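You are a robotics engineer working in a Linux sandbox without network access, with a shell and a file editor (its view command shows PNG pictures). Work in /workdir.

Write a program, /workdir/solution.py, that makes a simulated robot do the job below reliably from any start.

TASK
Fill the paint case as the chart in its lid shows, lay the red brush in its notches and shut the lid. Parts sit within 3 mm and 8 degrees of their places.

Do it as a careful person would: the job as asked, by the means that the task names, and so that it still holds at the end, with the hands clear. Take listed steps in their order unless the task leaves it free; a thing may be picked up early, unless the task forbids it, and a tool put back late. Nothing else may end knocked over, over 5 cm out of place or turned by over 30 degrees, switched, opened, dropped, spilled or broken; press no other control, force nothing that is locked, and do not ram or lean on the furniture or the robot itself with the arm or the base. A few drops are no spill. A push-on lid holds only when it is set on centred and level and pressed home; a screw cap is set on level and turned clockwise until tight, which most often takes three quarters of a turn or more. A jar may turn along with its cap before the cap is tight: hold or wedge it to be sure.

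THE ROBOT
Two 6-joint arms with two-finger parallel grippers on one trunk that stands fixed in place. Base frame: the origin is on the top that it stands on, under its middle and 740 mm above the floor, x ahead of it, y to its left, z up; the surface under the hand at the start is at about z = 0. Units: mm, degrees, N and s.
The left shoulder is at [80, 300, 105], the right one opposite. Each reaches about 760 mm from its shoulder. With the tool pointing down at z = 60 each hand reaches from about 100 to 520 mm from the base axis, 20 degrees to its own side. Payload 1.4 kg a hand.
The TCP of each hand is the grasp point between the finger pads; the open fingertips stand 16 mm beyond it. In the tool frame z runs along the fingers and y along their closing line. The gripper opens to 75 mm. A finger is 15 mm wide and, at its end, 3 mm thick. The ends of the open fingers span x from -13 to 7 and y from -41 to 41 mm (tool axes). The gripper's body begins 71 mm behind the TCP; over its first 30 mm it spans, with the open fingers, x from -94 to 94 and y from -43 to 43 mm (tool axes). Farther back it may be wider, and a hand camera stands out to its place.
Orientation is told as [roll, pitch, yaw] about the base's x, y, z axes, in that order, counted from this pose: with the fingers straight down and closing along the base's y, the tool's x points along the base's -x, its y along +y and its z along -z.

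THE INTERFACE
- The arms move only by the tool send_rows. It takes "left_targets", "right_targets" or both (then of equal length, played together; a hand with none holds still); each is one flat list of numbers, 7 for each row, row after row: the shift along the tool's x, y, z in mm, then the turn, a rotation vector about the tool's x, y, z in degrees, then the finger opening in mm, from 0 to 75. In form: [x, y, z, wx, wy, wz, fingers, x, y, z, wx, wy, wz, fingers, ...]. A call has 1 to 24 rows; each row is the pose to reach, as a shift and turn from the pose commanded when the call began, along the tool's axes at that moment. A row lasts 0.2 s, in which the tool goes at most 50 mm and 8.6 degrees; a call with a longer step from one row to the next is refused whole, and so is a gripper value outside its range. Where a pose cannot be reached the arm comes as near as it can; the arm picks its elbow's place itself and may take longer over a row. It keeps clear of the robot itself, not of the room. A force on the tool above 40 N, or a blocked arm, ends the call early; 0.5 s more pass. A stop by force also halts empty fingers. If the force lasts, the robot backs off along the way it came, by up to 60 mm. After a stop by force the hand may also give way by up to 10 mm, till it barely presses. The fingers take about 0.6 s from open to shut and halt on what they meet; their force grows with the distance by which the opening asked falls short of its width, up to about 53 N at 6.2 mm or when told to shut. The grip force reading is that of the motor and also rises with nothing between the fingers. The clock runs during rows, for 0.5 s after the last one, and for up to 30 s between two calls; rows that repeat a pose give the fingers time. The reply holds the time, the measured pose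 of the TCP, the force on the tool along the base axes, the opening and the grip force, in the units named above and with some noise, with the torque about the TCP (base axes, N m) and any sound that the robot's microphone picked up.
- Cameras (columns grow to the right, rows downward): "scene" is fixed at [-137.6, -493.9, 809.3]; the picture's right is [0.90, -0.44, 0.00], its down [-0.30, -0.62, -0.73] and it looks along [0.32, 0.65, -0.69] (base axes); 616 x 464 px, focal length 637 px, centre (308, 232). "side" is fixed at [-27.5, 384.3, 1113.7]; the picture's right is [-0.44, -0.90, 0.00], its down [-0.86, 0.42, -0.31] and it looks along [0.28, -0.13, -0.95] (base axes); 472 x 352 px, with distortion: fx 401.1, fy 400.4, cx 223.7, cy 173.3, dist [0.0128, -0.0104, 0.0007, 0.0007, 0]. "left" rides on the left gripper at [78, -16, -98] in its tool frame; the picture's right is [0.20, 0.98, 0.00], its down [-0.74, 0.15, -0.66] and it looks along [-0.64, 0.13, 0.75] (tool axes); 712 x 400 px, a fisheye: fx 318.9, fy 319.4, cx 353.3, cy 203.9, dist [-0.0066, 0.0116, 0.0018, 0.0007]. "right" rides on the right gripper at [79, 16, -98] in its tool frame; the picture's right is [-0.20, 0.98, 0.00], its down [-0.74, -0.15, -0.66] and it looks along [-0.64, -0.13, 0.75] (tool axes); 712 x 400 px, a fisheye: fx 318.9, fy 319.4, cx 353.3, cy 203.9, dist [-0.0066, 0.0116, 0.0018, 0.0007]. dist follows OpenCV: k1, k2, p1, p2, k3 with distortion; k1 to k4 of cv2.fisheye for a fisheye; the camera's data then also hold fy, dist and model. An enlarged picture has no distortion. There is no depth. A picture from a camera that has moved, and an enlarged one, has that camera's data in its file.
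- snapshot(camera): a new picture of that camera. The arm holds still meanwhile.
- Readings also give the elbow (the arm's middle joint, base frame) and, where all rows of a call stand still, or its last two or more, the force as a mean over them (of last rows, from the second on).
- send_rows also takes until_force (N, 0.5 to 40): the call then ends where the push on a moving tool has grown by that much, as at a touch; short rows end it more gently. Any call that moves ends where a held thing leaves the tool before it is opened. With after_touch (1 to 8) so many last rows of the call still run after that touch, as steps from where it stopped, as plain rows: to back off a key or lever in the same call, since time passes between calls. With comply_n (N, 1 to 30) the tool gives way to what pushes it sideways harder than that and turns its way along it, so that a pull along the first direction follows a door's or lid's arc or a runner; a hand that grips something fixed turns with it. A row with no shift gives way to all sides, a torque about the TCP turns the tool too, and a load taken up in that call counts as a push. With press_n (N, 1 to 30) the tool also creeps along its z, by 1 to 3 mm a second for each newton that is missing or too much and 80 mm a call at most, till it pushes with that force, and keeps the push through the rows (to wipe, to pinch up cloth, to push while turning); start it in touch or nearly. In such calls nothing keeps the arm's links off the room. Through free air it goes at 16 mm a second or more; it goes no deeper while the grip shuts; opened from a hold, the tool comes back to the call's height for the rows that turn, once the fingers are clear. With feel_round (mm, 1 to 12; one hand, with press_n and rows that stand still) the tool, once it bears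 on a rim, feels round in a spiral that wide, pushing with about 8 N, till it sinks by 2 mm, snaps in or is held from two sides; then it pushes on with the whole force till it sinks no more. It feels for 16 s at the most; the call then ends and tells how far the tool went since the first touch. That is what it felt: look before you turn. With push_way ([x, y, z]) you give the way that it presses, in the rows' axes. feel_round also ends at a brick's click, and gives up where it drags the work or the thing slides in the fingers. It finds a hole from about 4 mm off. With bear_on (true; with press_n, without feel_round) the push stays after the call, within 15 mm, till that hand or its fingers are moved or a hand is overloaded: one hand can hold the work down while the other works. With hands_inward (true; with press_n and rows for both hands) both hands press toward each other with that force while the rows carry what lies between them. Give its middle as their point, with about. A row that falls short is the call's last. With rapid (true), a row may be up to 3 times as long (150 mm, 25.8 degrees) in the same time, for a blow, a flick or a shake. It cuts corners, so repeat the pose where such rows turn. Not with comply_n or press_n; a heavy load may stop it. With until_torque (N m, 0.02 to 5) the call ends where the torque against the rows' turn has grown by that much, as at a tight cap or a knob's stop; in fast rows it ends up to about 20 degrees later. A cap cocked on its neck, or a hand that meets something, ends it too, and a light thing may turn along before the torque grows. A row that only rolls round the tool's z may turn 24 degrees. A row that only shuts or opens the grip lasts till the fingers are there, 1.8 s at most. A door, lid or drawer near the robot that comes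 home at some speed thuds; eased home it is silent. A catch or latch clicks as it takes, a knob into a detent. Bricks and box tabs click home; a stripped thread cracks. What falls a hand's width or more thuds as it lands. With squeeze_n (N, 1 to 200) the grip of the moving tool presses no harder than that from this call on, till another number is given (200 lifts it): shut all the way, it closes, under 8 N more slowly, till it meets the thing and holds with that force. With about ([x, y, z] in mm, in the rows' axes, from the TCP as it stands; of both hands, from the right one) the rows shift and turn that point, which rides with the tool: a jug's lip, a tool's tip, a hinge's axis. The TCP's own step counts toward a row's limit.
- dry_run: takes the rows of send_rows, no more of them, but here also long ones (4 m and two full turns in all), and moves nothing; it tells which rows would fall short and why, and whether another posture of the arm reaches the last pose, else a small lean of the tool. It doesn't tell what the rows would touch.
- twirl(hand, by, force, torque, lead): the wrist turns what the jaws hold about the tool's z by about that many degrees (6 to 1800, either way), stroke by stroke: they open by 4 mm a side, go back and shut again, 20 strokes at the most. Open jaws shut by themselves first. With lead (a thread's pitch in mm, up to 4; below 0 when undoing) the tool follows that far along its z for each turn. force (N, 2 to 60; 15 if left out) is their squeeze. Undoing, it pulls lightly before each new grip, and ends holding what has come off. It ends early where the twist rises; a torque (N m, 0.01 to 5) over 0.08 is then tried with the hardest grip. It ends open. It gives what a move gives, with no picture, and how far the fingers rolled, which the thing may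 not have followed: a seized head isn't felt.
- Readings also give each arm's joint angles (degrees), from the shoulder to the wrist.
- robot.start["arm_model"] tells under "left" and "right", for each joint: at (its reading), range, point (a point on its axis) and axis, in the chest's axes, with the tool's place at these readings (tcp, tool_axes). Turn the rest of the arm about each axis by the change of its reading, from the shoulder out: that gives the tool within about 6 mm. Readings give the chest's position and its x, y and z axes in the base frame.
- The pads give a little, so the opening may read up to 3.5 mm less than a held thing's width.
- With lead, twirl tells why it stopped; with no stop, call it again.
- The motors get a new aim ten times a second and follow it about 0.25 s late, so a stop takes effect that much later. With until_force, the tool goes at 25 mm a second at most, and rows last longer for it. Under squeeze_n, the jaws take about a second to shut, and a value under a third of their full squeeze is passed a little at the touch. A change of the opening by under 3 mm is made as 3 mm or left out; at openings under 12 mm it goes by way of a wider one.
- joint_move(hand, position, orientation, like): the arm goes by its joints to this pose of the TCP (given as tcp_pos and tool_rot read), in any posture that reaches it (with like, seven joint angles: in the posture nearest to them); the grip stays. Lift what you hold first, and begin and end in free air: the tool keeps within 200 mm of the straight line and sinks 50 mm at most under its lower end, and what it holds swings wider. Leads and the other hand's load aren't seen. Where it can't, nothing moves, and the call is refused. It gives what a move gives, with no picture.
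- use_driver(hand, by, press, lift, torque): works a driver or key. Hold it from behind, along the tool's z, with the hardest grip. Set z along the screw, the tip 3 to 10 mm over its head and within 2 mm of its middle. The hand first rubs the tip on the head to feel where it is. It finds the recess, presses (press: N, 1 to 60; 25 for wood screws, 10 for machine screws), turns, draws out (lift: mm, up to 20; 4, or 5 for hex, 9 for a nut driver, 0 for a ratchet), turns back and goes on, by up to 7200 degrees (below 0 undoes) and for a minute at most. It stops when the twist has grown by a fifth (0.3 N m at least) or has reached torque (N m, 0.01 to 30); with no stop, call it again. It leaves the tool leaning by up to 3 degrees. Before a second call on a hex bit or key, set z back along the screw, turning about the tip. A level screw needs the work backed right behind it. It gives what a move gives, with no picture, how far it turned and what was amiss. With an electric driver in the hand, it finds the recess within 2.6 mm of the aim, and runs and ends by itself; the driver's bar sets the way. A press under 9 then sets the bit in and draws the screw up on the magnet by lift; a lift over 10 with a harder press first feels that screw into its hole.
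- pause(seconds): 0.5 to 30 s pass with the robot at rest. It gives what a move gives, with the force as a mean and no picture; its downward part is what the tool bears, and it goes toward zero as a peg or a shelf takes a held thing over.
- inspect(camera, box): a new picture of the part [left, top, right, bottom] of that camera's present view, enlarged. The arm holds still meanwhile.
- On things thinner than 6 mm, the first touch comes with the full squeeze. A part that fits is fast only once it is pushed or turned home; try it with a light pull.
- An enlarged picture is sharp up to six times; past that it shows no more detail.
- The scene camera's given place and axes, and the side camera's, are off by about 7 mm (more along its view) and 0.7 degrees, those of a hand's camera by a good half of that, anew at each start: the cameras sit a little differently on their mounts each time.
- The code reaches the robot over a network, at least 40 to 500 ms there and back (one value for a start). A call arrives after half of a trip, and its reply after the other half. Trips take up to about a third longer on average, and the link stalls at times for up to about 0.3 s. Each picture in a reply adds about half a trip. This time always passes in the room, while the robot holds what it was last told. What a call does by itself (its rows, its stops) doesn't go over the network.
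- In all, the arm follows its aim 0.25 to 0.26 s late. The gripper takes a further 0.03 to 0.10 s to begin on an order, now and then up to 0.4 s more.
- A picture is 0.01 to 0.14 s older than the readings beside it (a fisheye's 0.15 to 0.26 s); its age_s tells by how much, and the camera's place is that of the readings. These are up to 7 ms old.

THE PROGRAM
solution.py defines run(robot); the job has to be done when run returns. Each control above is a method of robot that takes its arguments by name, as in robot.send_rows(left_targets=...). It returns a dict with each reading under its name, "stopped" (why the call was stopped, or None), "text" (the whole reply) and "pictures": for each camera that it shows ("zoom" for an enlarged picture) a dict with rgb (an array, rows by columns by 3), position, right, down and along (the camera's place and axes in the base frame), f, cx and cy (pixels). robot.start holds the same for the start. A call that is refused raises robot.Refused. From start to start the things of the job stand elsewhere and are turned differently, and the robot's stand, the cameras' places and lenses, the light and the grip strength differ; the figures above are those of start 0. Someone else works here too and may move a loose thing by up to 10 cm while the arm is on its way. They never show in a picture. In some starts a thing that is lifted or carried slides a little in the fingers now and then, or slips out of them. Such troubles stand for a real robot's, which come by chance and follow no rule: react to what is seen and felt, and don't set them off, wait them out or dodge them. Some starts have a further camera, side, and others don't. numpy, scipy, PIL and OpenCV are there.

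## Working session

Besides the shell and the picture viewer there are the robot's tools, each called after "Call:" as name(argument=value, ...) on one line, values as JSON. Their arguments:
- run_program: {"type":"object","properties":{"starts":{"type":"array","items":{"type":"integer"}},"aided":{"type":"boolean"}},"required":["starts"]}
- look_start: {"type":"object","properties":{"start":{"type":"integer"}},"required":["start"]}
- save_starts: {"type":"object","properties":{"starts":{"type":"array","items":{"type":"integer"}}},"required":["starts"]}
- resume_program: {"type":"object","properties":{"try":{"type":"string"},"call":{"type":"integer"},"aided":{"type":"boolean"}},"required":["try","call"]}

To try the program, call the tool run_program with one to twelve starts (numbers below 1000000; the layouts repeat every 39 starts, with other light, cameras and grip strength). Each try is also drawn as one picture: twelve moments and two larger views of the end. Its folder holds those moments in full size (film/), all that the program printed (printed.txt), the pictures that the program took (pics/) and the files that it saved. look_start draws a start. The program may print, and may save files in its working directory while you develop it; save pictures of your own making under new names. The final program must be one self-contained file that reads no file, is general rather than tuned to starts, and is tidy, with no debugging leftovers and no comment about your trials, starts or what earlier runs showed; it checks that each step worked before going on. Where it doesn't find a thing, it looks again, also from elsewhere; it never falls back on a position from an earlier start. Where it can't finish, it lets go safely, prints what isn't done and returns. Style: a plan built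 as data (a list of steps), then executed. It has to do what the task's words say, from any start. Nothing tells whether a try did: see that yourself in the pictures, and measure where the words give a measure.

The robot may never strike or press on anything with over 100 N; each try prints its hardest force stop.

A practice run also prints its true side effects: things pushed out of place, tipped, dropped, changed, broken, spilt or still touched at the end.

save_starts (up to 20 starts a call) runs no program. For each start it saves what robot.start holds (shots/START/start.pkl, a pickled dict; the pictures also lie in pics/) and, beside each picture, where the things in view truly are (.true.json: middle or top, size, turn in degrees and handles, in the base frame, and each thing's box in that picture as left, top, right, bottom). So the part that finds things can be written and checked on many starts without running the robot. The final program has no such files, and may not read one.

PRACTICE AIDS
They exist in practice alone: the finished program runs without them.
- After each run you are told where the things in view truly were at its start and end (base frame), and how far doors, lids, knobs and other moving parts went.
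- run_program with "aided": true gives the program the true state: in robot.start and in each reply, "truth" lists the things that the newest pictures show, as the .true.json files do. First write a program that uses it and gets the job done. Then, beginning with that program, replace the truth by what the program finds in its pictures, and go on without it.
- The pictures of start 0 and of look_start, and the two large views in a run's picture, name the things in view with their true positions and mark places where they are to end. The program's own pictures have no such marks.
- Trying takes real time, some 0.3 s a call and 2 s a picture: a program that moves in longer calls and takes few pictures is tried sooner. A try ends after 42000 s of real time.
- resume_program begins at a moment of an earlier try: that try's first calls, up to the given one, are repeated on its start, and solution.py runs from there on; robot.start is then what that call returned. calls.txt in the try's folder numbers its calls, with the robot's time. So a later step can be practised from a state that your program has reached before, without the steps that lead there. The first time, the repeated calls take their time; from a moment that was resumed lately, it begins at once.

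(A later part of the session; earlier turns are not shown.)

```bash
cd /workdir; wc -l src/*.py; cat src/10_geometry.py; cat dev/build.sh; cat dev/f.sh
```

```text
   338 src/10_geometry.py
   144 src/20_space.py
   285 src/30_picture.py
   148 src/40_models.py
    82 src/45_table.py
   268 src/47_find.py
   237 src/50_arm.py
   215 src/52_parts.py
   243 src/55_scene.py
   173 src/60_job.py
   446 src/62_carry.py
   187 src/64_lid.py
   290 src/70_survey.py
  3056 total
import itertools
from contextlib import suppress
from dataclasses import dataclass, field
from functools import cache, cached_property, partial

import cv2
import numpy as np
from scipy import ndimage
from scipy.optimize import least_squares, linear_sum_assignment
from scipy.spatial.transform import Rotation

# ---------------------------------------------------------------------------
# Frames
# ---------------------------------------------------------------------------

TOOL_DOWN = np.diag([-1.0, 1.0, -1.0])
HERE, HALF_TURN = np.eye(4), np.diag([-1.0, -1.0, 1.0, 1.0])


def rot(axis, degrees):
    """Rotation matrices about a base axis (0, 1, 2); degrees may be an array."""
    a = np.radians(np.asarray(degrees, float))
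    i, j = (axis + 1) % 3, (axis + 2) % 3
    m = np.zeros(a.shape + (3, 3))
    m[..., axis, axis] = 1
    m[..., i, i] = m[..., j, j] = np.cos(a)
    m[..., j, i] = np.sin(a)
    m[..., i, j] = -np.sin(a)
    return m


def frame(r=np.eye(3), p=(0, 0, 0)):
    r, p = np.asarray(r, float), np.asarray(p, float)
    t = np.zeros(np.broadcast_shapes(r.shape[:-2], p.shape[:-1]) + (4, 4))
    t[..., :3, :3], t[..., :3, 3], t[..., 3, 3] = r, p, 1
    return t


def shift(x=0.0, y=0.0, z=0.0):
    return frame(p=(x, y, z))


def flat(x, y, yaw, z=0.0):
    return frame(rot(2, yaw), (x, y, z))


def inv(t):
    r = np.swapaxes(t[..., :3, :3], -1, -2)
    return frame(r, -(r @ t[..., :3, 3:])[..., 0])


def apply(t, points):
    return np.asarray(points, float) @ np.swapaxes(t[..., :3, :3], -1, -2) + (
        t[:3, 3] if t.ndim == 2 else t[..., None, :3, 3])


def to_vector(t):
    """Shift (mm) and rotation vector (degrees) of a frame."""
    return np.concatenate([t[..., :3, 3], Rotation.from_matrix(t[..., :3, :3]).as_rotvec(degrees=True)], -1)


def from_vector(v):
    v = np.asarray(v, float)
    return frame(Rotation.from_rotvec(v[..., 3:], degrees=True).as_matrix(), v[..., :3])


def between(a, b, fractions):
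    return a @ from_vector(np.outer(fractions, to_vector(inv(a) @ b)))


def yaw_of(t):
    return np.degrees(np.arctan2(t[..., 1, 0], t[..., 0, 0]))


def tilt_of(t):
    return np.degrees(np.arccos(np.clip(t[..., 2, 2], -1, 1)))


def level(t, z=0.0):
    return flat(t[0, 3], t[1, 3], yaw_of(t), z)


def wrap(degrees, period=360.0):
    return (degrees + period / 2) % period - period / 2


def norm(v):
    return np.linalg.norm(v, axis=-1)


def unit(v):
    return v / np.maximum(norm(v), 1e-9)[..., None]


def line(a, b, step):
    a, b = np.asarray(a, float), np.asarray(b, float)
    return np.linspace(a, b, max(2, int(np.ceil(norm(b - a) / step)) + 1))


def loop(half_x, half_y, z, step):
    """Points round a rectangle."""
    corners = np.array([(-half_x, -half_y, z), (half_x, -half_y, z), (half_x, half_y, z), (-half_x, half_y, z)])
    sides = [line(a, b, step) for a, b in zip(corners, np.roll(corners, -1, 0))]
    return np.vstack([(side[1:] + side[:-1]) / 2 for side in sides])


def grid(*axes):
    return np.stack(np.meshgrid(*axes, indexing="ij"), -1).reshape(-1, len(axes)).astype(float)


# ---------------------------------------------------------------------------
# The things of the job (mm). The case's x runs along its hinge, its y toward it.
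# ---------------------------------------------------------------------------

PAN = np.array([24.0, 36.0, 15.0])
CASE_HALF = (122.0, 80.0)
TRAY_Z, FLOOR_Z = 11.0, 6.0
TRAY = (115.0, -40.0, 73.0)
WELL_HALF = (12.5, 18.5)
PAINT_HALF, PAINT_Z, PAN_ROUND = (10.66, 16.66), (14.05, 14.5), 0.9
WELLS = [(35.0 * (column - 2.5), y) for y in (42.0, -14.0) for column in range(6)]
NOTCH_X, NOTCH_Y, NOTCH_TOP = 40.0, -57.0, 18.0
HINGE = (0.0, 82.0, 12.0)
LID_LENGTH, LID_INNER, LID_OUTER, LID_OPEN = 163.0, -1.0, 18.0, 112.0
SWATCHES = np.array([(35.0 * (column - 2.5), y, 13.5) for y in (-106.0, -51.0) for column in range(6)])
BRUSH_HALF, BRUSH_RADIUS, BRUSH_END, FERRULE = 78.0, 4.5, 8.0, (30.0, 60.0)
REST_Z, LAID_Z = 18.0, 15.0
BRUSH_GOALS = shift(0, NOTCH_Y, LAID_Z)[None]
SEATS = np.array([shift(x, y, FLOOR_Z) for x, y in WELLS])


PAN_MIDDLE = PAN * (0, 0, 0.5)
STANCES = np.array([shift(z=height / 2) @ frame(rot(axis, turn)) @ shift(*-PAN_MIDDLE) for axis, turn, height in (
    (0, 0, PAN[2]), (1, 180, PAN[2]), (1, 90, PAN[0]), (1, -90, PAN[0]), (0, 90, PAN[1]), (0, -90, PAN[1]))])
UPRIGHT, UPSIDE_DOWN, ON_ITS_SIDE = range(3)


def stance_of(pan):
    return int(np.argmax(STANCES[:, 2, :3] @ pan[2, :3]))


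def well_goals(well):
    """A pan may sit in its well either way round."""
    return SEATS[well] @ np.array([HERE, HALF_TURN])


def lid_frame(case, angle):
    """Origin on the hinge; shut, the lid lies along -y and above z = 0."""
    return case @ frame(rot(0, -angle), HINGE)


# ---------------------------------------------------------------------------
# The arms
# ---------------------------------------------------------------------------

SIDE = {"left": 1.0, "right": -1.0}
UPPER_ARM, FOREARM, WRIST_LINK = 264.0, (245.0, 60.0), 74.0
WRIST_IN_TOOL = np.array([-44.0, 0.0, -166.3])
FLANGE = np.array([[0.0, 0.0, 1.0], [0.0, 1.0, 0.0], [-1.0, 0.0, 0.0]])
# The elbow is kept well bent, since a stretched arm sways.
JOINT_LOW = np.array([-140.0, -80.0, 32.0, -88.0, -88.0, -118.0])
JOINT_HIGH = np.array([140.0, 118.0, 175.0, 88.0, 88.0, 118.0])
TIP_Z, TIP_FRONT, TIP_BACK = 16.0, 6.5, -4.5


def arm_base(side):
    return np.array([60.0, 300.0 * SIDE[side], 105.0])


def joints_of(side, tool):
    """Joint angles (swing, shoulder, elbow, wrist pitch, wrist yaw, roll) for tool frames."""
    r = tool[..., :3, :3]
    w = tool[..., :3, 3] + r @ WRIST_IN_TOOL - arm_base(side)
    swing = np.degrees(np.arctan2(w[..., 1], w[..., 0]))
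    m = rot(2, -swing) @ r @ FLANGE.T
    yaw = np.degrees(np.arcsin(np.clip(m[..., 1, 0], -1, 1)))
    pitch = np.degrees(np.arctan2(-m[..., 2, 0], m[..., 0, 0]))
    m = rot(2, -yaw) @ rot(1, -pitch) @ m
    roll = np.degrees(np.arctan2(m[..., 2, 1], m[..., 1, 1]))
    out = np.hypot(w[..., 0], w[..., 1]) - 20 - WRIST_LINK * np.cos(np.radians(pitch))
    up = w[..., 2] + WRIST_LINK * np.sin(np.radians(pitch))
    span = np.hypot(out, up)
    cosine = (UPPER_ARM ** 2 + span ** 2 - np.hypot(*FOREARM) ** 2) / (2 * UPPER_ARM * span)
    shoulder = np.arctan2(out, up) - np.arccos(np.clip(cosine, -1, 1))
    fore = np.degrees(np.arctan2(UPPER_ARM * np.cos(shoulder) - up, out - UPPER_ARM * np.sin(shoulder))
                      + np.arctan2(FOREARM[1], FOREARM[0]))
    shoulder = np.degrees(shoulder)
    elbow = fore - shoulder + 90 - 300 * np.maximum(cosine - 1, 0)
    return np.stack([swing, shoulder, elbow, pitch - fore, yaw, roll], -1)


def links_of(side, q):
    """Frames of the upper arm, the forearm, the wrist and the tool."""
    upper = frame(rot(2, q[..., 0]), arm_base(side)) @ frame(rot(1, q[..., 1]), (20, 0, 0))
    fore = upper @ frame(rot(1, q[..., 2] - 90), (0, 0, UPPER_ARM))
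    wrist = fore @ frame(rot(1, q[..., 3]), (FOREARM[0], 0, FOREARM[1]))
    tool = wrist @ frame(rot(2, q[..., 4]) @ rot(0, q[..., 5]) @ FLANGE, (WRIST_LINK, 0, 0))
    return upper, fore, wrist, tool @ shift(*-WRIST_IN_TOOL)


def joint_room(q):
    return np.minimum(q - JOINT_LOW, JOINT_HIGH - q).min(-1)


def balls(points, radius):
    points = np.asarray(points, float).reshape(-1, 3)
    return np.column_stack([points, np.full(len(points), float(radius))])


LINK_BALLS = (
    balls(line((0, 0, 90), (0, 0, UPPER_ARM), 45), 44),
    np.vstack([balls((0, 0, 40), 50), balls(line((50, 0, 60), (200, 0, 60), 40), 38),
               balls((FOREARM[0], 0, FOREARM[1]), 50)]),
    np.vstack([balls([(45, 0, 0), (74, 0, 0)], 40), balls([(72, 0, 50), (72, 0, 78)], 43)]),
)
# A finger's sections: z, its front and back x, and its thickness there.
FINGER = np.array([(15.5, 6.8, -5, 2.2), (6, 7, -12.5, 4), (-4, 7, -20.5, 6), (-15, 7.5, -30, 8.5), (-27, 11, -50, 14),
                   (-37, 13, -72, 18), (-45, 14, -96, 22), (-58, 15, -96, 26), (-70, 15, -96, 26)], float)
FINGER_POINTS = np.vstack([line((front, y, z), (back, y, z), 6 if z > 0 else 22)
                           for z, front, back, thick in FINGER for y in ((0, thick) if z > -20 else (thick,))])


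def hand_balls(side, opening):
    fingers = [(FINGER_POINTS + (0, opening / 2, 0)) * (1, s, 1) for s in (1, -1)]
    camera = np.array([86.0, -17.0 * SIDE[side], -106.0])
    return np.vstack([
        balls(fingers, 0),
        balls(grid((-82, -44, -6), (-32, 0, 32), (-68,)), 15),
        balls((-84, 0, -88), 20),
        balls(line((-44, 0, -85), (-44, 0, -160), 25), 32),
        balls(line((0, camera[1] / 3, -108), camera, 18), 9),
        balls(camera, 21),
    ])


def arm_balls(side, q, opening, load=None):
    """Centres and radii of balls that enclose the arm; load is more balls in the tool frame."""
    hand = hand_balls(side, opening)
    parts = LINK_BALLS + (hand if load is None else np.vstack([hand, load]),)
    centres = [apply(t, part[:, :3]) for t, part in zip(links_of(side, q), parts)]
    return np.concatenate(centres, -2), np.concatenate([part[:, 3] for part in parts])


# ---------------------------------------------------------------------------
# Obstacles
# ---------------------------------------------------------------------------

@dataclass
class Box:
    pose: np.ndarray
    half: np.ndarray
    pad: float = 0.0

    @property
    def top(self):
        return self.pose[2, 3] + np.abs(self.pose[2, :3]) @ self.half + self.pad

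    def distance(self, points):
        d = np.abs(apply(inv(self.pose), points)) - self.half
        return norm(np.maximum(d, 0)) + np.minimum(d.max(-1), 0) - self.pad

    def blocks(self, points, eye):
        """Whether the box stands between the points and the eye."""
        start, end = apply(inv(self.pose), points), apply(inv(self.pose), eye)
        way = np.where(np.abs(end - start) < 1e-9, 1e-9, end - start)
        reach = (self.half + self.pad) * np.sign(way)
        enters, leaves = ((-reach - start) / way).max(-1), ((reach - start) / way).min(-1)
        return (enters < leaves) & (leaves > 0) & (enters < 1)

    def corners(self):
        return apply(self.pose, grid(*[(-1, 1)] * 3) * (self.half + self.pad))


@dataclass
class Rod:
    a: np.ndarray
    b: np.ndarray
    radius: float

    @property
    def top(self):
        return max(self.a[2], self.b[2]) + self.radius

    def distance(self, points):
        axis = np.subtract(self.b, self.a)
        along = np.clip((points - self.a) @ axis / (axis @ axis), 0, 1)
        return norm(points - self.a - along[..., None] * axis) - self.radius


def block(pose, low, high, pad=0.0):
    low, high = np.array(low, float), np.array(high, float)
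    return Box(pose @ shift(*(low + high) / 2), (high - low) / 2, pad)


def in_sight(points, eye, boxes):
    seen = np.ones(np.shape(points)[:-1], bool)
    for box in boxes:
        seen = seen & ~box.blocks(points, eye)
    return seen


def pan_block(pose, pad=0.0):
    return block(pose, PAN * (-0.5, -0.5, 0), PAN * (0.5, 0.5, 1), pad)


def case_blocks(case):
    (x, y), (side, front, back) = CASE_HALF, TRAY
    return [block(case, (-x, front, 0), (x, y, TRAY_Z)), block(case, (-x, -y, 0), (x, front, FLOOR_Z)),
            block(case, (-x, -y, 0), (x, -back, TRAY_Z)),
            block(case, (-x, -y, 0), (-side, y, TRAY_Z)), block(case, (side, -y, 0), (x, y, TRAY_Z))]


def notch_blocks(case):
    return [block(case, (x - 4, -73, 0), (x + 4, -40, NOTCH_TOP)) for x in (-NOTCH_X, NOTCH_X)]


def lid_blocks(case, angle):
    lid = lid_frame(case, angle)
    return [block(lid, (-CASE_HALF[0], -LID_LENGTH, LID_INNER), (CASE_HALF[0], 0, LID_OUTER)),
            block(lid, (-19, -LID_LENGTH - 13, 8), (19, -LID_LENGTH, LID_OUTER + 1))]


def brush_block(pose, pad=0.0):
    return Box(pose, np.array([BRUSH_HALF, BRUSH_RADIUS, BRUSH_RADIUS]), pad)


def rest_blocks(rest):
    return [block(rest, (-45, -20, 0), (45, 20, 5))] + [block(rest, (x - 5, -20, 0), (x + 5, 20, 20)) for x in (-40, 40)]


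POLE = Rod((0, 0, 90), (-190, 0, 635), 20)
POSTS = [Rod((0, 0, -20), (0, 0, 8), 52), Rod((0, 0, 30), (0, 0, 70), 38), POLE,
         Rod((60, 300, 0), (70, 300, 105), 46), Rod((60, -300, 0), (70, -300, 105), 46)]
FOOT_PLATES = [block(flat(60, y, 0), (-40, -102, 0), (40, 102, 6)) for y in (-300, 300)]
# The arms refuse to bring a hand nearer to their stands than this.
TRUNK = POSTS[:3] + [stand for y in (-300, 300) for stand in (
    block(flat(60, y, 0), (-23, -97, 0), (23, 97, 46), 18), Rod((60, y, 95), (60, y, 105), 70),
    Rod((60, y, 0), (60, y, 165), 50))]
#!/bin/bash
# build.sh            -> final solution (lines ending in #D are dropped) ; build.sh dev [extra files] -> with harness
cd /workdir
if [ "$1" = dev ]; then shift; cat src/*.py "$@" dev/harness.py > solution.py; else cat src/*.py | grep -v '#D$' > solution.py; fi
python -c "import ast;ast.parse(open('/workdir/solution.py').read())"
#!/bin/bash
# f.sh RUN k0 k1 [width]: dbg lines without the pic lines' tails
awk -F'[][ ]' -v A=$2 -v B=$3 '{k=$2+0} (k>=A&&k<=B)' /workdir/runs/$1*/dbg.txt|grep '^\['|grep -vE '= (left|right)$|steady (left|right) *$| travel |pic fixed'|sed -E 's/ chart 12 brush.*//; s/ p[0-9]+ t[0-9]+\]/]/'|cut -c1-${4:-140}
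```

```bash
cd /workdir; cat src/62_carry.py
```

```text
# ---------------------------------------------------------------------------
# Choosing how to move a part
# ---------------------------------------------------------------------------

STANDOFF, LOOKING_HEIGHT = (60.0, 35.0), 16.0
# From lower than this a hand's camera sees the wells too flat.
GRAZING = 62.0


@dataclass
class Move:
    rating: float
    arm: Arm
    grip: Grip
    goal: np.ndarray


def rate_stops(space, tools, reserve=1.0):
    """How well a hand can come down to each tool frame, by its clearance and its joints' room; -inf if not at all."""
    stops = np.array([shift(z=z) @ tools for z in (0.0, 7.0, STANDOFF[-1])])
    room = space.room(stops).min(0)
    ratings = np.full(len(tools), -np.inf)
    worth = np.flatnonzero(room > 2.5 + 1.5 * reserve)
    if len(worth):
        down, low, high = space.gaps(stops[:, worth]).reshape(3, -1)
        gap = np.minimum(low, high)
        reach = norm(tools[worth, :2, 3] - arm_base(space.side)[:2])
        rating = np.minimum(gap, 9) + 0.4 * np.minimum(room[worth], 14) - 0.008 * reach - 2 * np.maximum(4 - gap, 0)
        ratings[worth] = np.where(np.minimum(down + 1.2, gap) > 1.5 * reserve, rating - space.dislike(tools[worth]), -np.inf)
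    return ratings


def release_opening(width):
    """Between two seated pans of a row, and beside the brush, the fingers have little room."""
    return width + (12.0 if width == PAN[1] else NARROW_GAPE)


def free_arms(rig):
    """Each arm that may pick something up, with where the other one will be meanwhile."""
    for arm in rig.arms.values():
        mate = rig.arms[other(arm.side)]
        if arm.at_lid is None:
            yield arm, rig.berth(mate) if mate.at_lid is None else mate.at_lid


def rate_grips(rig, arm, other_at, part, grips, poses, letting_go=False):
    """For each grip and each pose of the part, how well the hand can stand there."""
    openings = np.array([release_opening(grip.width) if letting_go else grip.opening for grip in grips])
    tools = np.reshape([grip.squared if letting_go else grip.tool for grip in grips], (-1, 1, 4, 4))
    tools = np.reshape(poses, (1, -1, 4, 4)) @ tools
    ratings = np.where(letting_go & ((tools @ arm.mount)[..., 2, 3] < GRAZING), -10.0, 0.0)
    for opening in set(openings):
        some = tools[openings == opening]
        rate = partial(rate_stops, rig.space(arm, opening, part, other_at, loaded=False))
        ratings[openings == opening] += scored(rate, some.reshape(-1, 4, 4), 300).reshape(some.shape[:2])
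    return ratings


def best_first(ratings, things):
    return [(ratings[k], things[k]) for k in np.argsort(-ratings) if ratings[k] > -np.inf]


def ways_to_pick(rig, part, makeshift=False):
    """For each free arm: the other arm's place, and the rated grips by which it can take the part, best first."""
    grips = part.grips(part.pose) + (part.makeshift_grips() if makeshift else [])
    tools = shift(z=LOOKING_HEIGHT) @ part.pose @ np.array([grip.tool for grip in grips])
    for arm, other_at in free_arms(rig):
        hidden = ~in_sight(np.tile(part.pose[:3, 3], (len(grips), 1)), (tools @ arm.mount)[:, :3, 3], rig.scene.lid_blocks())
        ratings = rate_grips(rig, arm, other_at, part, grips, part.pose)[:, 0] + [grip.liking for grip in grips]
        yield arm, other_at, best_first(ratings - 8 * hidden, grips)


def best_grip(rig, part, makeshift=False):
    return max((rated[0][0] for _, _, rated in ways_to_pick(rig, part, makeshift) if rated), default=-np.inf)


def best_move(rig, part, goals, likings=0.0, most_grips=99, makeshift=False):
    """The best way in which one hand can bring a part to one of the goals, or None."""
    found = []
    for arm, other_at, rated in ways_to_pick(rig, part, makeshift):
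        if rated and len(goals):
            picks, grips = zip(*rated[:most_grips])
            ratings = np.c_[list(picks)] + rate_grips(rig, arm, other_at, part, grips, goals, letting_go=True) + likings
            i, j = np.unravel_index(ratings.argmax(), ratings.shape)
            found += [Move(ratings[i, j], arm, grips[i], goals[j])] if ratings[i, j] > -np.inf else []
    return max(found, key=lambda move: move.rating, default=None)


def free_spots(rig, part, pose, count=100):
    """Frames, and their likings, at which to let a part that is posed so go on bare table, well away from everything."""
    scene, table = rig.scene, rig.scene.table
    x, y, yaw = rig.rng.uniform((100, -450, 0), (520, 450, 360), (2000, 3)).T
    spots = frame(rot(2, yaw), np.column_stack([x, y, 0 * x]))
    points = apply(spots, part.BALLS[::2, :3])
    gaps = [o.distance(points) for o in scene.low_blocks(part) + FOOT_PLATES]
    gaps += [o.distance(points) - 50 for o in POSTS + [table]] + [table.at(table.to_edge, points) - 50]
    gaps += [o.distance(points + (0, 0, z)) - 45 for o in lid_blocks(scene.case, LID_OPEN) for z in (0, 150)]
    spots = spots[(np.min(gaps, (0, 2)) > 24) & table.at(table.bare, spots[:, :3, 3])]
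    distances = norm(spots[:, :3, 3] - (pose[:3, 3] + (280, 0, 0)) / 2)
    spots = spots[np.argsort(distances * rig.rng.uniform(0.3, 1, len(spots)))[:count]]
    stances, likings = part.ways_to_lie(pose)
    return (spots[:, None] @ stances).reshape(-1, 4, 4), np.tile(likings, len(spots))


def move_aside(rig, part, goals=None, least=-np.inf):
    """A move to a free spot, or None. If there are goals, a move rated over `least` has to lead on to one of them."""
    if part.tumbled:
        return best_move(rig, part, *free_spots(rig, part, part.pose, 40))
    spots, likings = free_spots(rig, part, part.pose)
    if goals is not None:
        grips, onward = part.grips(part.on_table(part.pose)), np.full(len(spots), -np.inf)
        for arm, other_at in free_arms(rig):
            ratings = rate_grips(rig, arm, other_at, part, grips, goals, letting_go=True).max(1)
            for rating, grip in best_first(ratings + [grip.liking for grip in grips], grips)[:8]:
                onward = np.maximum(onward, rating + rate_grips(rig, arm, other_at, part, [grip], spots)[0])
        spots, likings = spots[onward > least], 1.5 * onward[onward > least]
    return best_move(rig, part, spots, likings, 6, makeshift=best_grip(rig, part) < 4)


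# ---------------------------------------------------------------------------
# Picking up and putting down
# ---------------------------------------------------------------------------

def raised(rig, arm, tool, opening, heights, without=None):
    """The tool frame lifted by the first of the heights that leaves it room."""
    tools = np.array([shift(z=z) @ tool for z in heights])
    space = rig.space(arm, opening, without)
    room = np.minimum(space.gaps(tools), 2 * space.room(tools))
    return tools[np.argmax(np.minimum(room, 10) - 0.01 * np.arange(len(tools)))]


def look_closely(rig, arm, part):
    """Measure a lying part from near by; gives its frame as this hand sees it."""
    picture = arm.look(apply(part.pose, (0, 0, 8)), 145 if isinstance(part, Pan) else 260)
    fit = part.locate(picture)
    if fit is None:
        rig.scene.lose(part, part.pose)
        raise Moved(f"the {part.NAME}")
    if isinstance(part, Pan):
        colour = pan_colour(picture, fit.pose) if stance_of(fit.pose) == UPRIGHT else None
        dbg('colour', np.array2string(colour, precision=2) if colour is not None else None, np.array2string(part.colour, precision=2), picture.sharpness(fit.pose[:3, 3]))  #D
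        part.readings += [] if colour is None else [(picture.sharpness(fit.pose[:3, 3]), colour)]
        if part.stands:
            arm.learn(picture, fit, is_case=False)
    return fit.pose


def pick(rig, part, move, still_wanted=lambda: True):
    arm, grip, scene = move.arm, move.grip, rig.scene
    mate, opening = rig.arms[other(arm.side)], grip.opening
    if mate.at_lid is None:
        rig.park(mate)
    planned, case = part.pose, scene.case
    rig.travel(arm, raised(rig, arm, planned @ grip.tool, opening, STANDOFF), opening, wary=near_lid(scene, planned))
    rig.glance(arm)
    if part not in scene.pans + [scene.brush] or shifted(planned, part.pose, 180) or not still_wanted():
        raise Moved(f"the {part.NAME}")
    if shifted(case, scene.case):
        raise Moved("the case")
    if abs(wrap(yaw_of(part.pose) - yaw_of(planned))) > 90:
        if isinstance(part, Brush):
            raise Moved("the brush")
        part.pose = part.pose @ HALF_TURN
    if part.doubt > 10:
        pose = look_closely(rig, arm, part)
        part.pose, part.doubt = level(pose, part.pose[2, 3]) if tilt_of(part.pose) < 1 else pose, 5.0
        turn = norm(to_vector(inv(planned) @ part.pose)[3:])
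        gap = rig.space(arm, opening, part).gaps(part.pose @ grip.tool)[0]
        if gap < -1.5 or 25 < turn < 155:
            raise Moved(f"the {part.NAME}")
    arm.settle(shift(z=LOOKING_HEIGHT) @ part.pose @ grip.tool)
    pose = look_closely(rig, arm, part)
    dbg('close', to_vector(inv(part.pose) @ pose), arm.offsets)  #D
    if not still_wanted():
        raise Setback("the pan is not of the colour that it seemed")
    aim = pose @ grip.tool @ inv(arm.tool) @ arm.aim
    arm.settle(shift(z=LOOKING_HEIGHT) @ aim)
    arm.move(aim, pace=0.6)
    dbg('down', to_vector(inv(pose @ grip.tool) @ arm.tool))  #D
    arm.move(opening=0, squeeze_n=part.SQUEEZE)
    if not grip.width - 4 < arm.width < max(grip.width + 2, opening - 8):
        arm.move(opening=opening)
        raise Setback(f"the fingers did not close on the {part.NAME}")
    arm.load = Load(part, inv(arm.tool) @ pose, arm.width)
    scene.take_up(part)
    arm.move(raised(rig, arm, arm.aim, arm.width, (33.0, 25.0)), pace=1.2)


def near_lid(scene, pose):
    return min(box.distance(pose[:3, 3] + (0, 0, 100)) for box in scene.lid_blocks()) < 170


def look_at_load(arm, measure=True):
    """A close picture with the held part marked as hidden in it, after finding anew how that sits in the fingers."""
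    load = arm.load
    picture = arm.look(arm.tool[:3, 3], 190 if isinstance(load.part, Pan) else 260)
    if measure:
        load.find(picture, arm.tool)
    arm.hide_load(picture, 0.7)
    return picture


def let_go(rig, arm, opening):
    """Open the fingers and lift them clear."""
    load, arm.load = arm.load, None
    load.part.pose, load.part.doubt = arm.tool @ load.held, 12.0
    arm.move(opening=opening)
    arm.move([shift(z=12) @ arm.aim, raised(rig, arm, arm.aim, opening, (32.0, 24.0))], pace=0.8)


def places_to_set_down(rig, arm):
    """Frames on free spots for the held part; tipped about the fingers' closing line, if it cannot be held level."""
    load, space = arm.load, rig.space(arm, arm.width + GAPE, loaded=False)
    level_spots, likings = free_spots(rig, load.part, arm.tool @ load.held, 200)
    for tilt in (0, 15, -15, 30, -30):
        spots = level_spots @ frame(rot(load.closing.argmax(), tilt))
        before, after = (apply(poses, load.part.BALLS[:, :3])[..., 2].min(-1) for poses in (level_spots, spots))
        spots[:, 2, 3] += before - after
        tools = shift(z=1) @ spots @ inv(load.held)
        ratings = scored(partial(rate_stops, space), tools) + likings - 0.02 * norm(tools[:, :3, 3] - arm.tool[:3, 3])
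        yield from (spot for _, spot in best_first(ratings, spots)[:20:5])


def set_down(rig, arm, *wanted):
    """Stand the held part on the table: at a wanted frame if the way there is clear, else on any free spot."""
    for goal in itertools.chain(wanted, places_to_set_down(rig, arm)):
        with suppress(Blocked):
            rig.travel(arm, raised(rig, arm, goal @ inv(arm.load.held), arm.width, (33.0, 25.0)))
            break
    else:
        raise Setback(f"there is no free spot for the {arm.load.part.NAME}")
    part, tool = arm.load.part, goal @ inv(arm.load.held)
    with suppress(Awkward):
        look_at_load(arm)
    points, floor = apply(arm.load.held, part.BALLS[:, :3]), apply(goal, part.BALLS[:, :3])[:, 2].min()
    heights = apply(tool, points)[:, 2]
    arm.move(shift(z=floor + 5 - heights.min()) @ tool, pace=0.8)
    arm.lower(points[heights < heights.min() + 1].mean(0), floor - 1.0, np.array([0, 0, 1.0]))
    let_go(rig, arm, arm.width + GAPE)
    part.pose = part.on_table(part.pose)
    rig.glance(arm)


def put_aside(rig, part, move):
    pick(rig, part, move)
    set_down(rig, move.arm, move.goal)


# ---------------------------------------------------------------------------
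# Putting parts into the case
# ---------------------------------------------------------------------------

def measure_case(rig, arm, picture):
    """The case's frame as this hand sees it in a close picture."""
    scene = rig.scene
    fit = (find_case(picture, scene.case[None], NEAR_STAGES, scene.filled, scene.lid)
           or fit_case(picture, scene.case, scene.filled, scene.lid))
    if fit is None:
        raise Moved("the case")
    arm.learn(picture, fit, is_case=True)
    scene.place_case(fit.pose, 4.0)
    return fit.pose


def approach(rig, arm, goals):
    """Bring the held part over the one of the goals (in the case's frame) that suits its grip, and give that goal."""
    scene, held = rig.scene, arm.load.held
    rig.park(rig.arms[other(arm.side)])
    ratings = rate_stops(rig.space(arm, arm.width + 3, loaded=False), shift(z=2) @ scene.case @ goals @ inv(held), 0)
    if ratings.max() == -np.inf:
        raise Awkward(f"the {arm.load.part.NAME} cannot be put in as it is held")
    goal, case = goals[ratings.argmax()], scene.case
    rig.travel(arm, raised(rig, arm, case @ goal @ inv(held), arm.width, (30.0, 24.0)), wary=True)
    rig.glance(arm)
    if shifted(case, scene.case):
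        raise Moved("the case")
    return goal


def settle_load(rig, arm, aim, *way):
    """A part that has slid in the fingers may call for a pose that the hand cannot take."""
    if rig.space(arm, arm.width, loaded=False).gaps(aim)[0] < -6:
        raise Awkward(f"the {arm.load.part.NAME} cannot be put in as it is held")
    arm.settle(aim, *way)


class Seating:
    """A held pan on its way into a well, which leaves it only half a millimetre a side.

    The pan is tilted, its low corner dipped into the well and slid into the well's corner; then it can go down.
    gaps are from the low corner to the well's two walls, height is that corner's over the tray.
    """

    TILT, HOVER_GAP, DIP = (4.5, 6.0), 3.0, -1.6

    def __init__(self, rig, arm, well):
        self.rig, self.arm, self.mouth = rig, arm, shift(*WELLS[well], TRAY_Z)
        self.place = rig.scene.case @ self.mouth
        self.signs = max(grid((1, -1), (1, -1)), key=self.rate_corner)
        self.measure()

    @property
    def corner(self):
        return np.r_[self.signs * PAN[:2] / 2, 0]

    def rate_corner(self, signs):
        """The corner toward the arm's base is best, unless the tilted hand would come near the lid."""
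        self.signs, arm = signs, self.arm
        tool = self.place @ self.posed(self.HOVER_GAP, 8.0) @ inv(arm.load.gripped)
        space = self.rig.space(arm, arm.width, loaded=False)
        return min(space.gaps(tool)[0], space.room(tool), 5) + 0.8 * signs @ np.sign(apply(inv(self.place), arm_base(arm.side))[:2])

    def measure(self, sunk=False):
        """A sunk pan's lower edges are hidden, so its place in the hand is then taken as it was."""
        arm = self.arm
        self.place = measure_case(self.rig, arm, look_at_load(arm, not sunk)) @ self.mouth
        self.pan = inv(self.place) @ arm.tool @ arm.load.held
        low = apply(self.pan, self.corner)
        self.gaps, self.height = WELL_HALF - self.signs * low[:2], low[2]
        dbg('gaps', self.gaps, 'h %.1f' % low[2], 'pan', to_vector(self.pan), 'held', to_vector(arm.load.held)[:3], 'sunk' * sunk)  #D

    def posed(self, gaps, height, tilt=1.0):
        r = rot(1, self.TILT[1] * tilt * self.signs[0]) @ rot(0, -self.TILT[0] * tilt * self.signs[1])
        return frame(r, np.r_[self.signs * (np.array(WELL_HALF) - gaps), height]) @ shift(*-self.corner)

    def aim_for(self, pan):
        """The aim that moves the pan from where it was measured to this frame."""
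        return self.place @ pan @ inv(self.place @ self.pan) @ self.arm.aim

    def hover(self):
        for n in range(7):
            wanted = self.posed(self.HOVER_GAP, 4.0 if self.height < 12 else 6.0)
            aim = between(self.arm.aim, self.aim_for(wanted), [1.0 if n < 2 else 0.7])[0]
            settle_load(self.rig, self.arm, aim, self.place[:3, :3] @ np.r_[3 * self.signs, -6])
            self.measure()
            turn = to_vector(inv(wanted) @ self.pan)[3:]
            if (np.abs(self.gaps - self.HOVER_GAP).max() < 1.8 and 1 < self.height < 9
                    and abs(turn[2]) < 0.6 and norm(turn) < 1.8):
                break

    def slide(self):
        """Whether the low corner got into the well's corner. A gap that pushes do not close is put down to the eye."""
        up = self.place[:3, 2]
        self.arm.lower(apply(self.arm.load.held, self.corner), self.place[:3, 3] @ up + self.DIP, up)
        step, seen = np.r_[self.signs * (self.gaps + 2.8), 0], [np.inf] * 2
        for n in range(5):
            self.arm.move(shift(*self.place[:3, :3] @ step) @ self.arm.aim, pace=0.2)
            self.measure(sunk=True)
            seen.append(self.gaps)
            if self.gaps.min() < (-2.2 if self.height < -1.0 else -0.9):
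                break
            if (self.gaps < np.where(seen[n] - self.gaps < 0.3, 3.0, 0.75 + 0.15 * n)).all() and self.height < -0.6:
                return True
            step = np.r_[self.signs * (self.gaps + 0.8) * (self.gaps > 0.6), np.clip(self.DIP - self.height, -2, 1)]
        return False

    def sink(self, wiggle):
        """Whether the pan went down, as far as the fingertips let it. On the way it turns to and fro by wiggle."""
        stages = ((0, -4.5, 0.8, 1), (0.2, -5, 0.65, -1), (0.6, -6, 0.4, 0.6), (1, -7, 0.1, 0))
        self.arm.move([self.aim_for(self.posed(self.gaps + ease, height, tilt) @ flat(0, 0, wiggle * turn))
                       for ease, height, tilt, turn in stages], pace=0.25)
        self.measure(sunk=True)
        tips = apply(inv(self.arm.load.held), grid((TIP_FRONT, TIP_BACK), (0,), (TIP_Z,)))[:, 2].min()
        return self.pan[2, 3] < -np.clip(tips - 2.5, 0.8, 2.5) and np.abs(self.pan[:2, 3]).max() < 3.0


def seat_pan(rig, arm, well):
    if approach(rig, arm, well_goals(well))[0, 0] < 0:
        arm.load.gripped = arm.load.gripped @ HALF_TURN
    for wiggle in (0.0, 2.0, -2.0, 3.0):
        seating = Seating(rig, arm, well)
        seating.hover()
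        if seating.slide() and seating.sink(wiggle):
            break
        arm.move(shift(z=14) @ arm.tool, pace=0.5)
    else:
        raise Awkward("the pan did not go into its well")
    part = arm.load.part
    let_go(rig, arm, release_opening(PAN[np.abs(arm.load.held[1, :2]).argmax()]))
    confirm_seat(rig, arm, part, well)


def confirm_seat(rig, arm, pan, well):
    """See that the pan sits in its well, and that those beside it still do."""
    scene = rig.scene
    scene.seat(pan, well)
    picture = arm.look(apply(scene.case, SEATS[well, :3, 3]), 190)
    try:
        case = measure_case(rig, arm, picture)
    except Moved:
        scene.unseat(well, SEATS[well])
        raise
    for k in list(scene.filled):
        top = apply(case @ SEATS[k], loop(*PAN[:2] / 2, PAN[2], 4))
        if k == well or picture.shows(picture.pixels(top)).all() and picture.sharpness(top).mean() > 2.4:
            pose = find_lodged_pan(picture, case, SEATS[k])
            dbg('lodged', k, None if pose is None else to_vector(inv(SEATS[k]) @ pose))  #D
            if pose is not None and not sits(pose, SEATS[k]):
                scene.unseat(k, pose)
            elif pose is None and k == well:
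                scene.lose(scene.filled.pop(k), scene.case @ SEATS[k])
    if well not in scene.filled:
        raise Setback("the pan does not sit in its well")


def lay_in_notches(rig, arm):
    scene, brush = rig.scene, arm.load.part
    goal = approach(rig, arm, BRUSH_GOALS)
    height = 14.0
    for _ in range(8):
        place = measure_case(rig, arm, look_at_load(arm)) @ goal
        off = inv(place) @ arm.tool @ arm.load.held
        ends = apply(off, [(-NOTCH_X, 0, 0), (NOTCH_X, 0, 0)])
        dbg('brush off', to_vector(off), 'held', to_vector(arm.load.held)[:3])  #D
        if abs(off[0, 3]) < 1.2 and np.abs(ends[:, 1]).max() < 1.5 and np.ptp(ends[:, 2]) < 2.5 and off[2, 3] < 11:
            break
        upright = frame(rot(0, np.degrees(np.arctan2(off[2, 1], off[2, 2]))), (0, 0, height))
        settle_load(rig, arm, place @ upright @ inv(place @ off) @ arm.aim)
        height = 8.5
    arm.lower(arm.load.held[:3, 3], (place[:3, 3] + 0.5 * place[:3, 2]) @ place[:3, 2], place[:3, 2])
    let_go(rig, arm, release_opening(2 * BRUSH_RADIUS))
    brush.pose = scene.case @ goal
    confirm_brush(rig, arm)


def confirm_brush(rig, arm):
    scene, brush = rig.scene, rig.scene.brush
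    picture = arm.look(brush.pose[:3, 3], 260)
    fit = brush.locate(picture)
    if fit is None:
        scene.lose(brush, brush.pose)
        raise Setback("the brush is not seen in its notches")
    seen, hidden = inv(picture.pose) @ fit.pose, picture.hidden.copy()
    picture.hide(apply(seen, brush_block(HERE, 1.0).corners()))
    case, picture.hidden = measure_case(rig, arm, picture), hidden
    free = inv(case) @ picture.pose @ seen
    fit = fit_brush(picture, case @ level(free, LAID_Z), 3.0, 0.3)
    laid = free if fit is None else inv(case) @ fit.pose
    brush.pose = scene.case @ level(laid, LAID_Z)
    dbg('laid', to_vector(free), to_vector(laid))  #D
    scene.brush_laid = (norm(laid[:2, 3] - (0, NOTCH_Y)) < 2.2 and abs(yaw_of(laid)) < 3
                        and abs(free[2, 3] - LAID_Z) < 4 and tilt_of(free) < 3.5)
    if not scene.brush_laid:
        raise Setback("the brush does not lie right in its notches")
```

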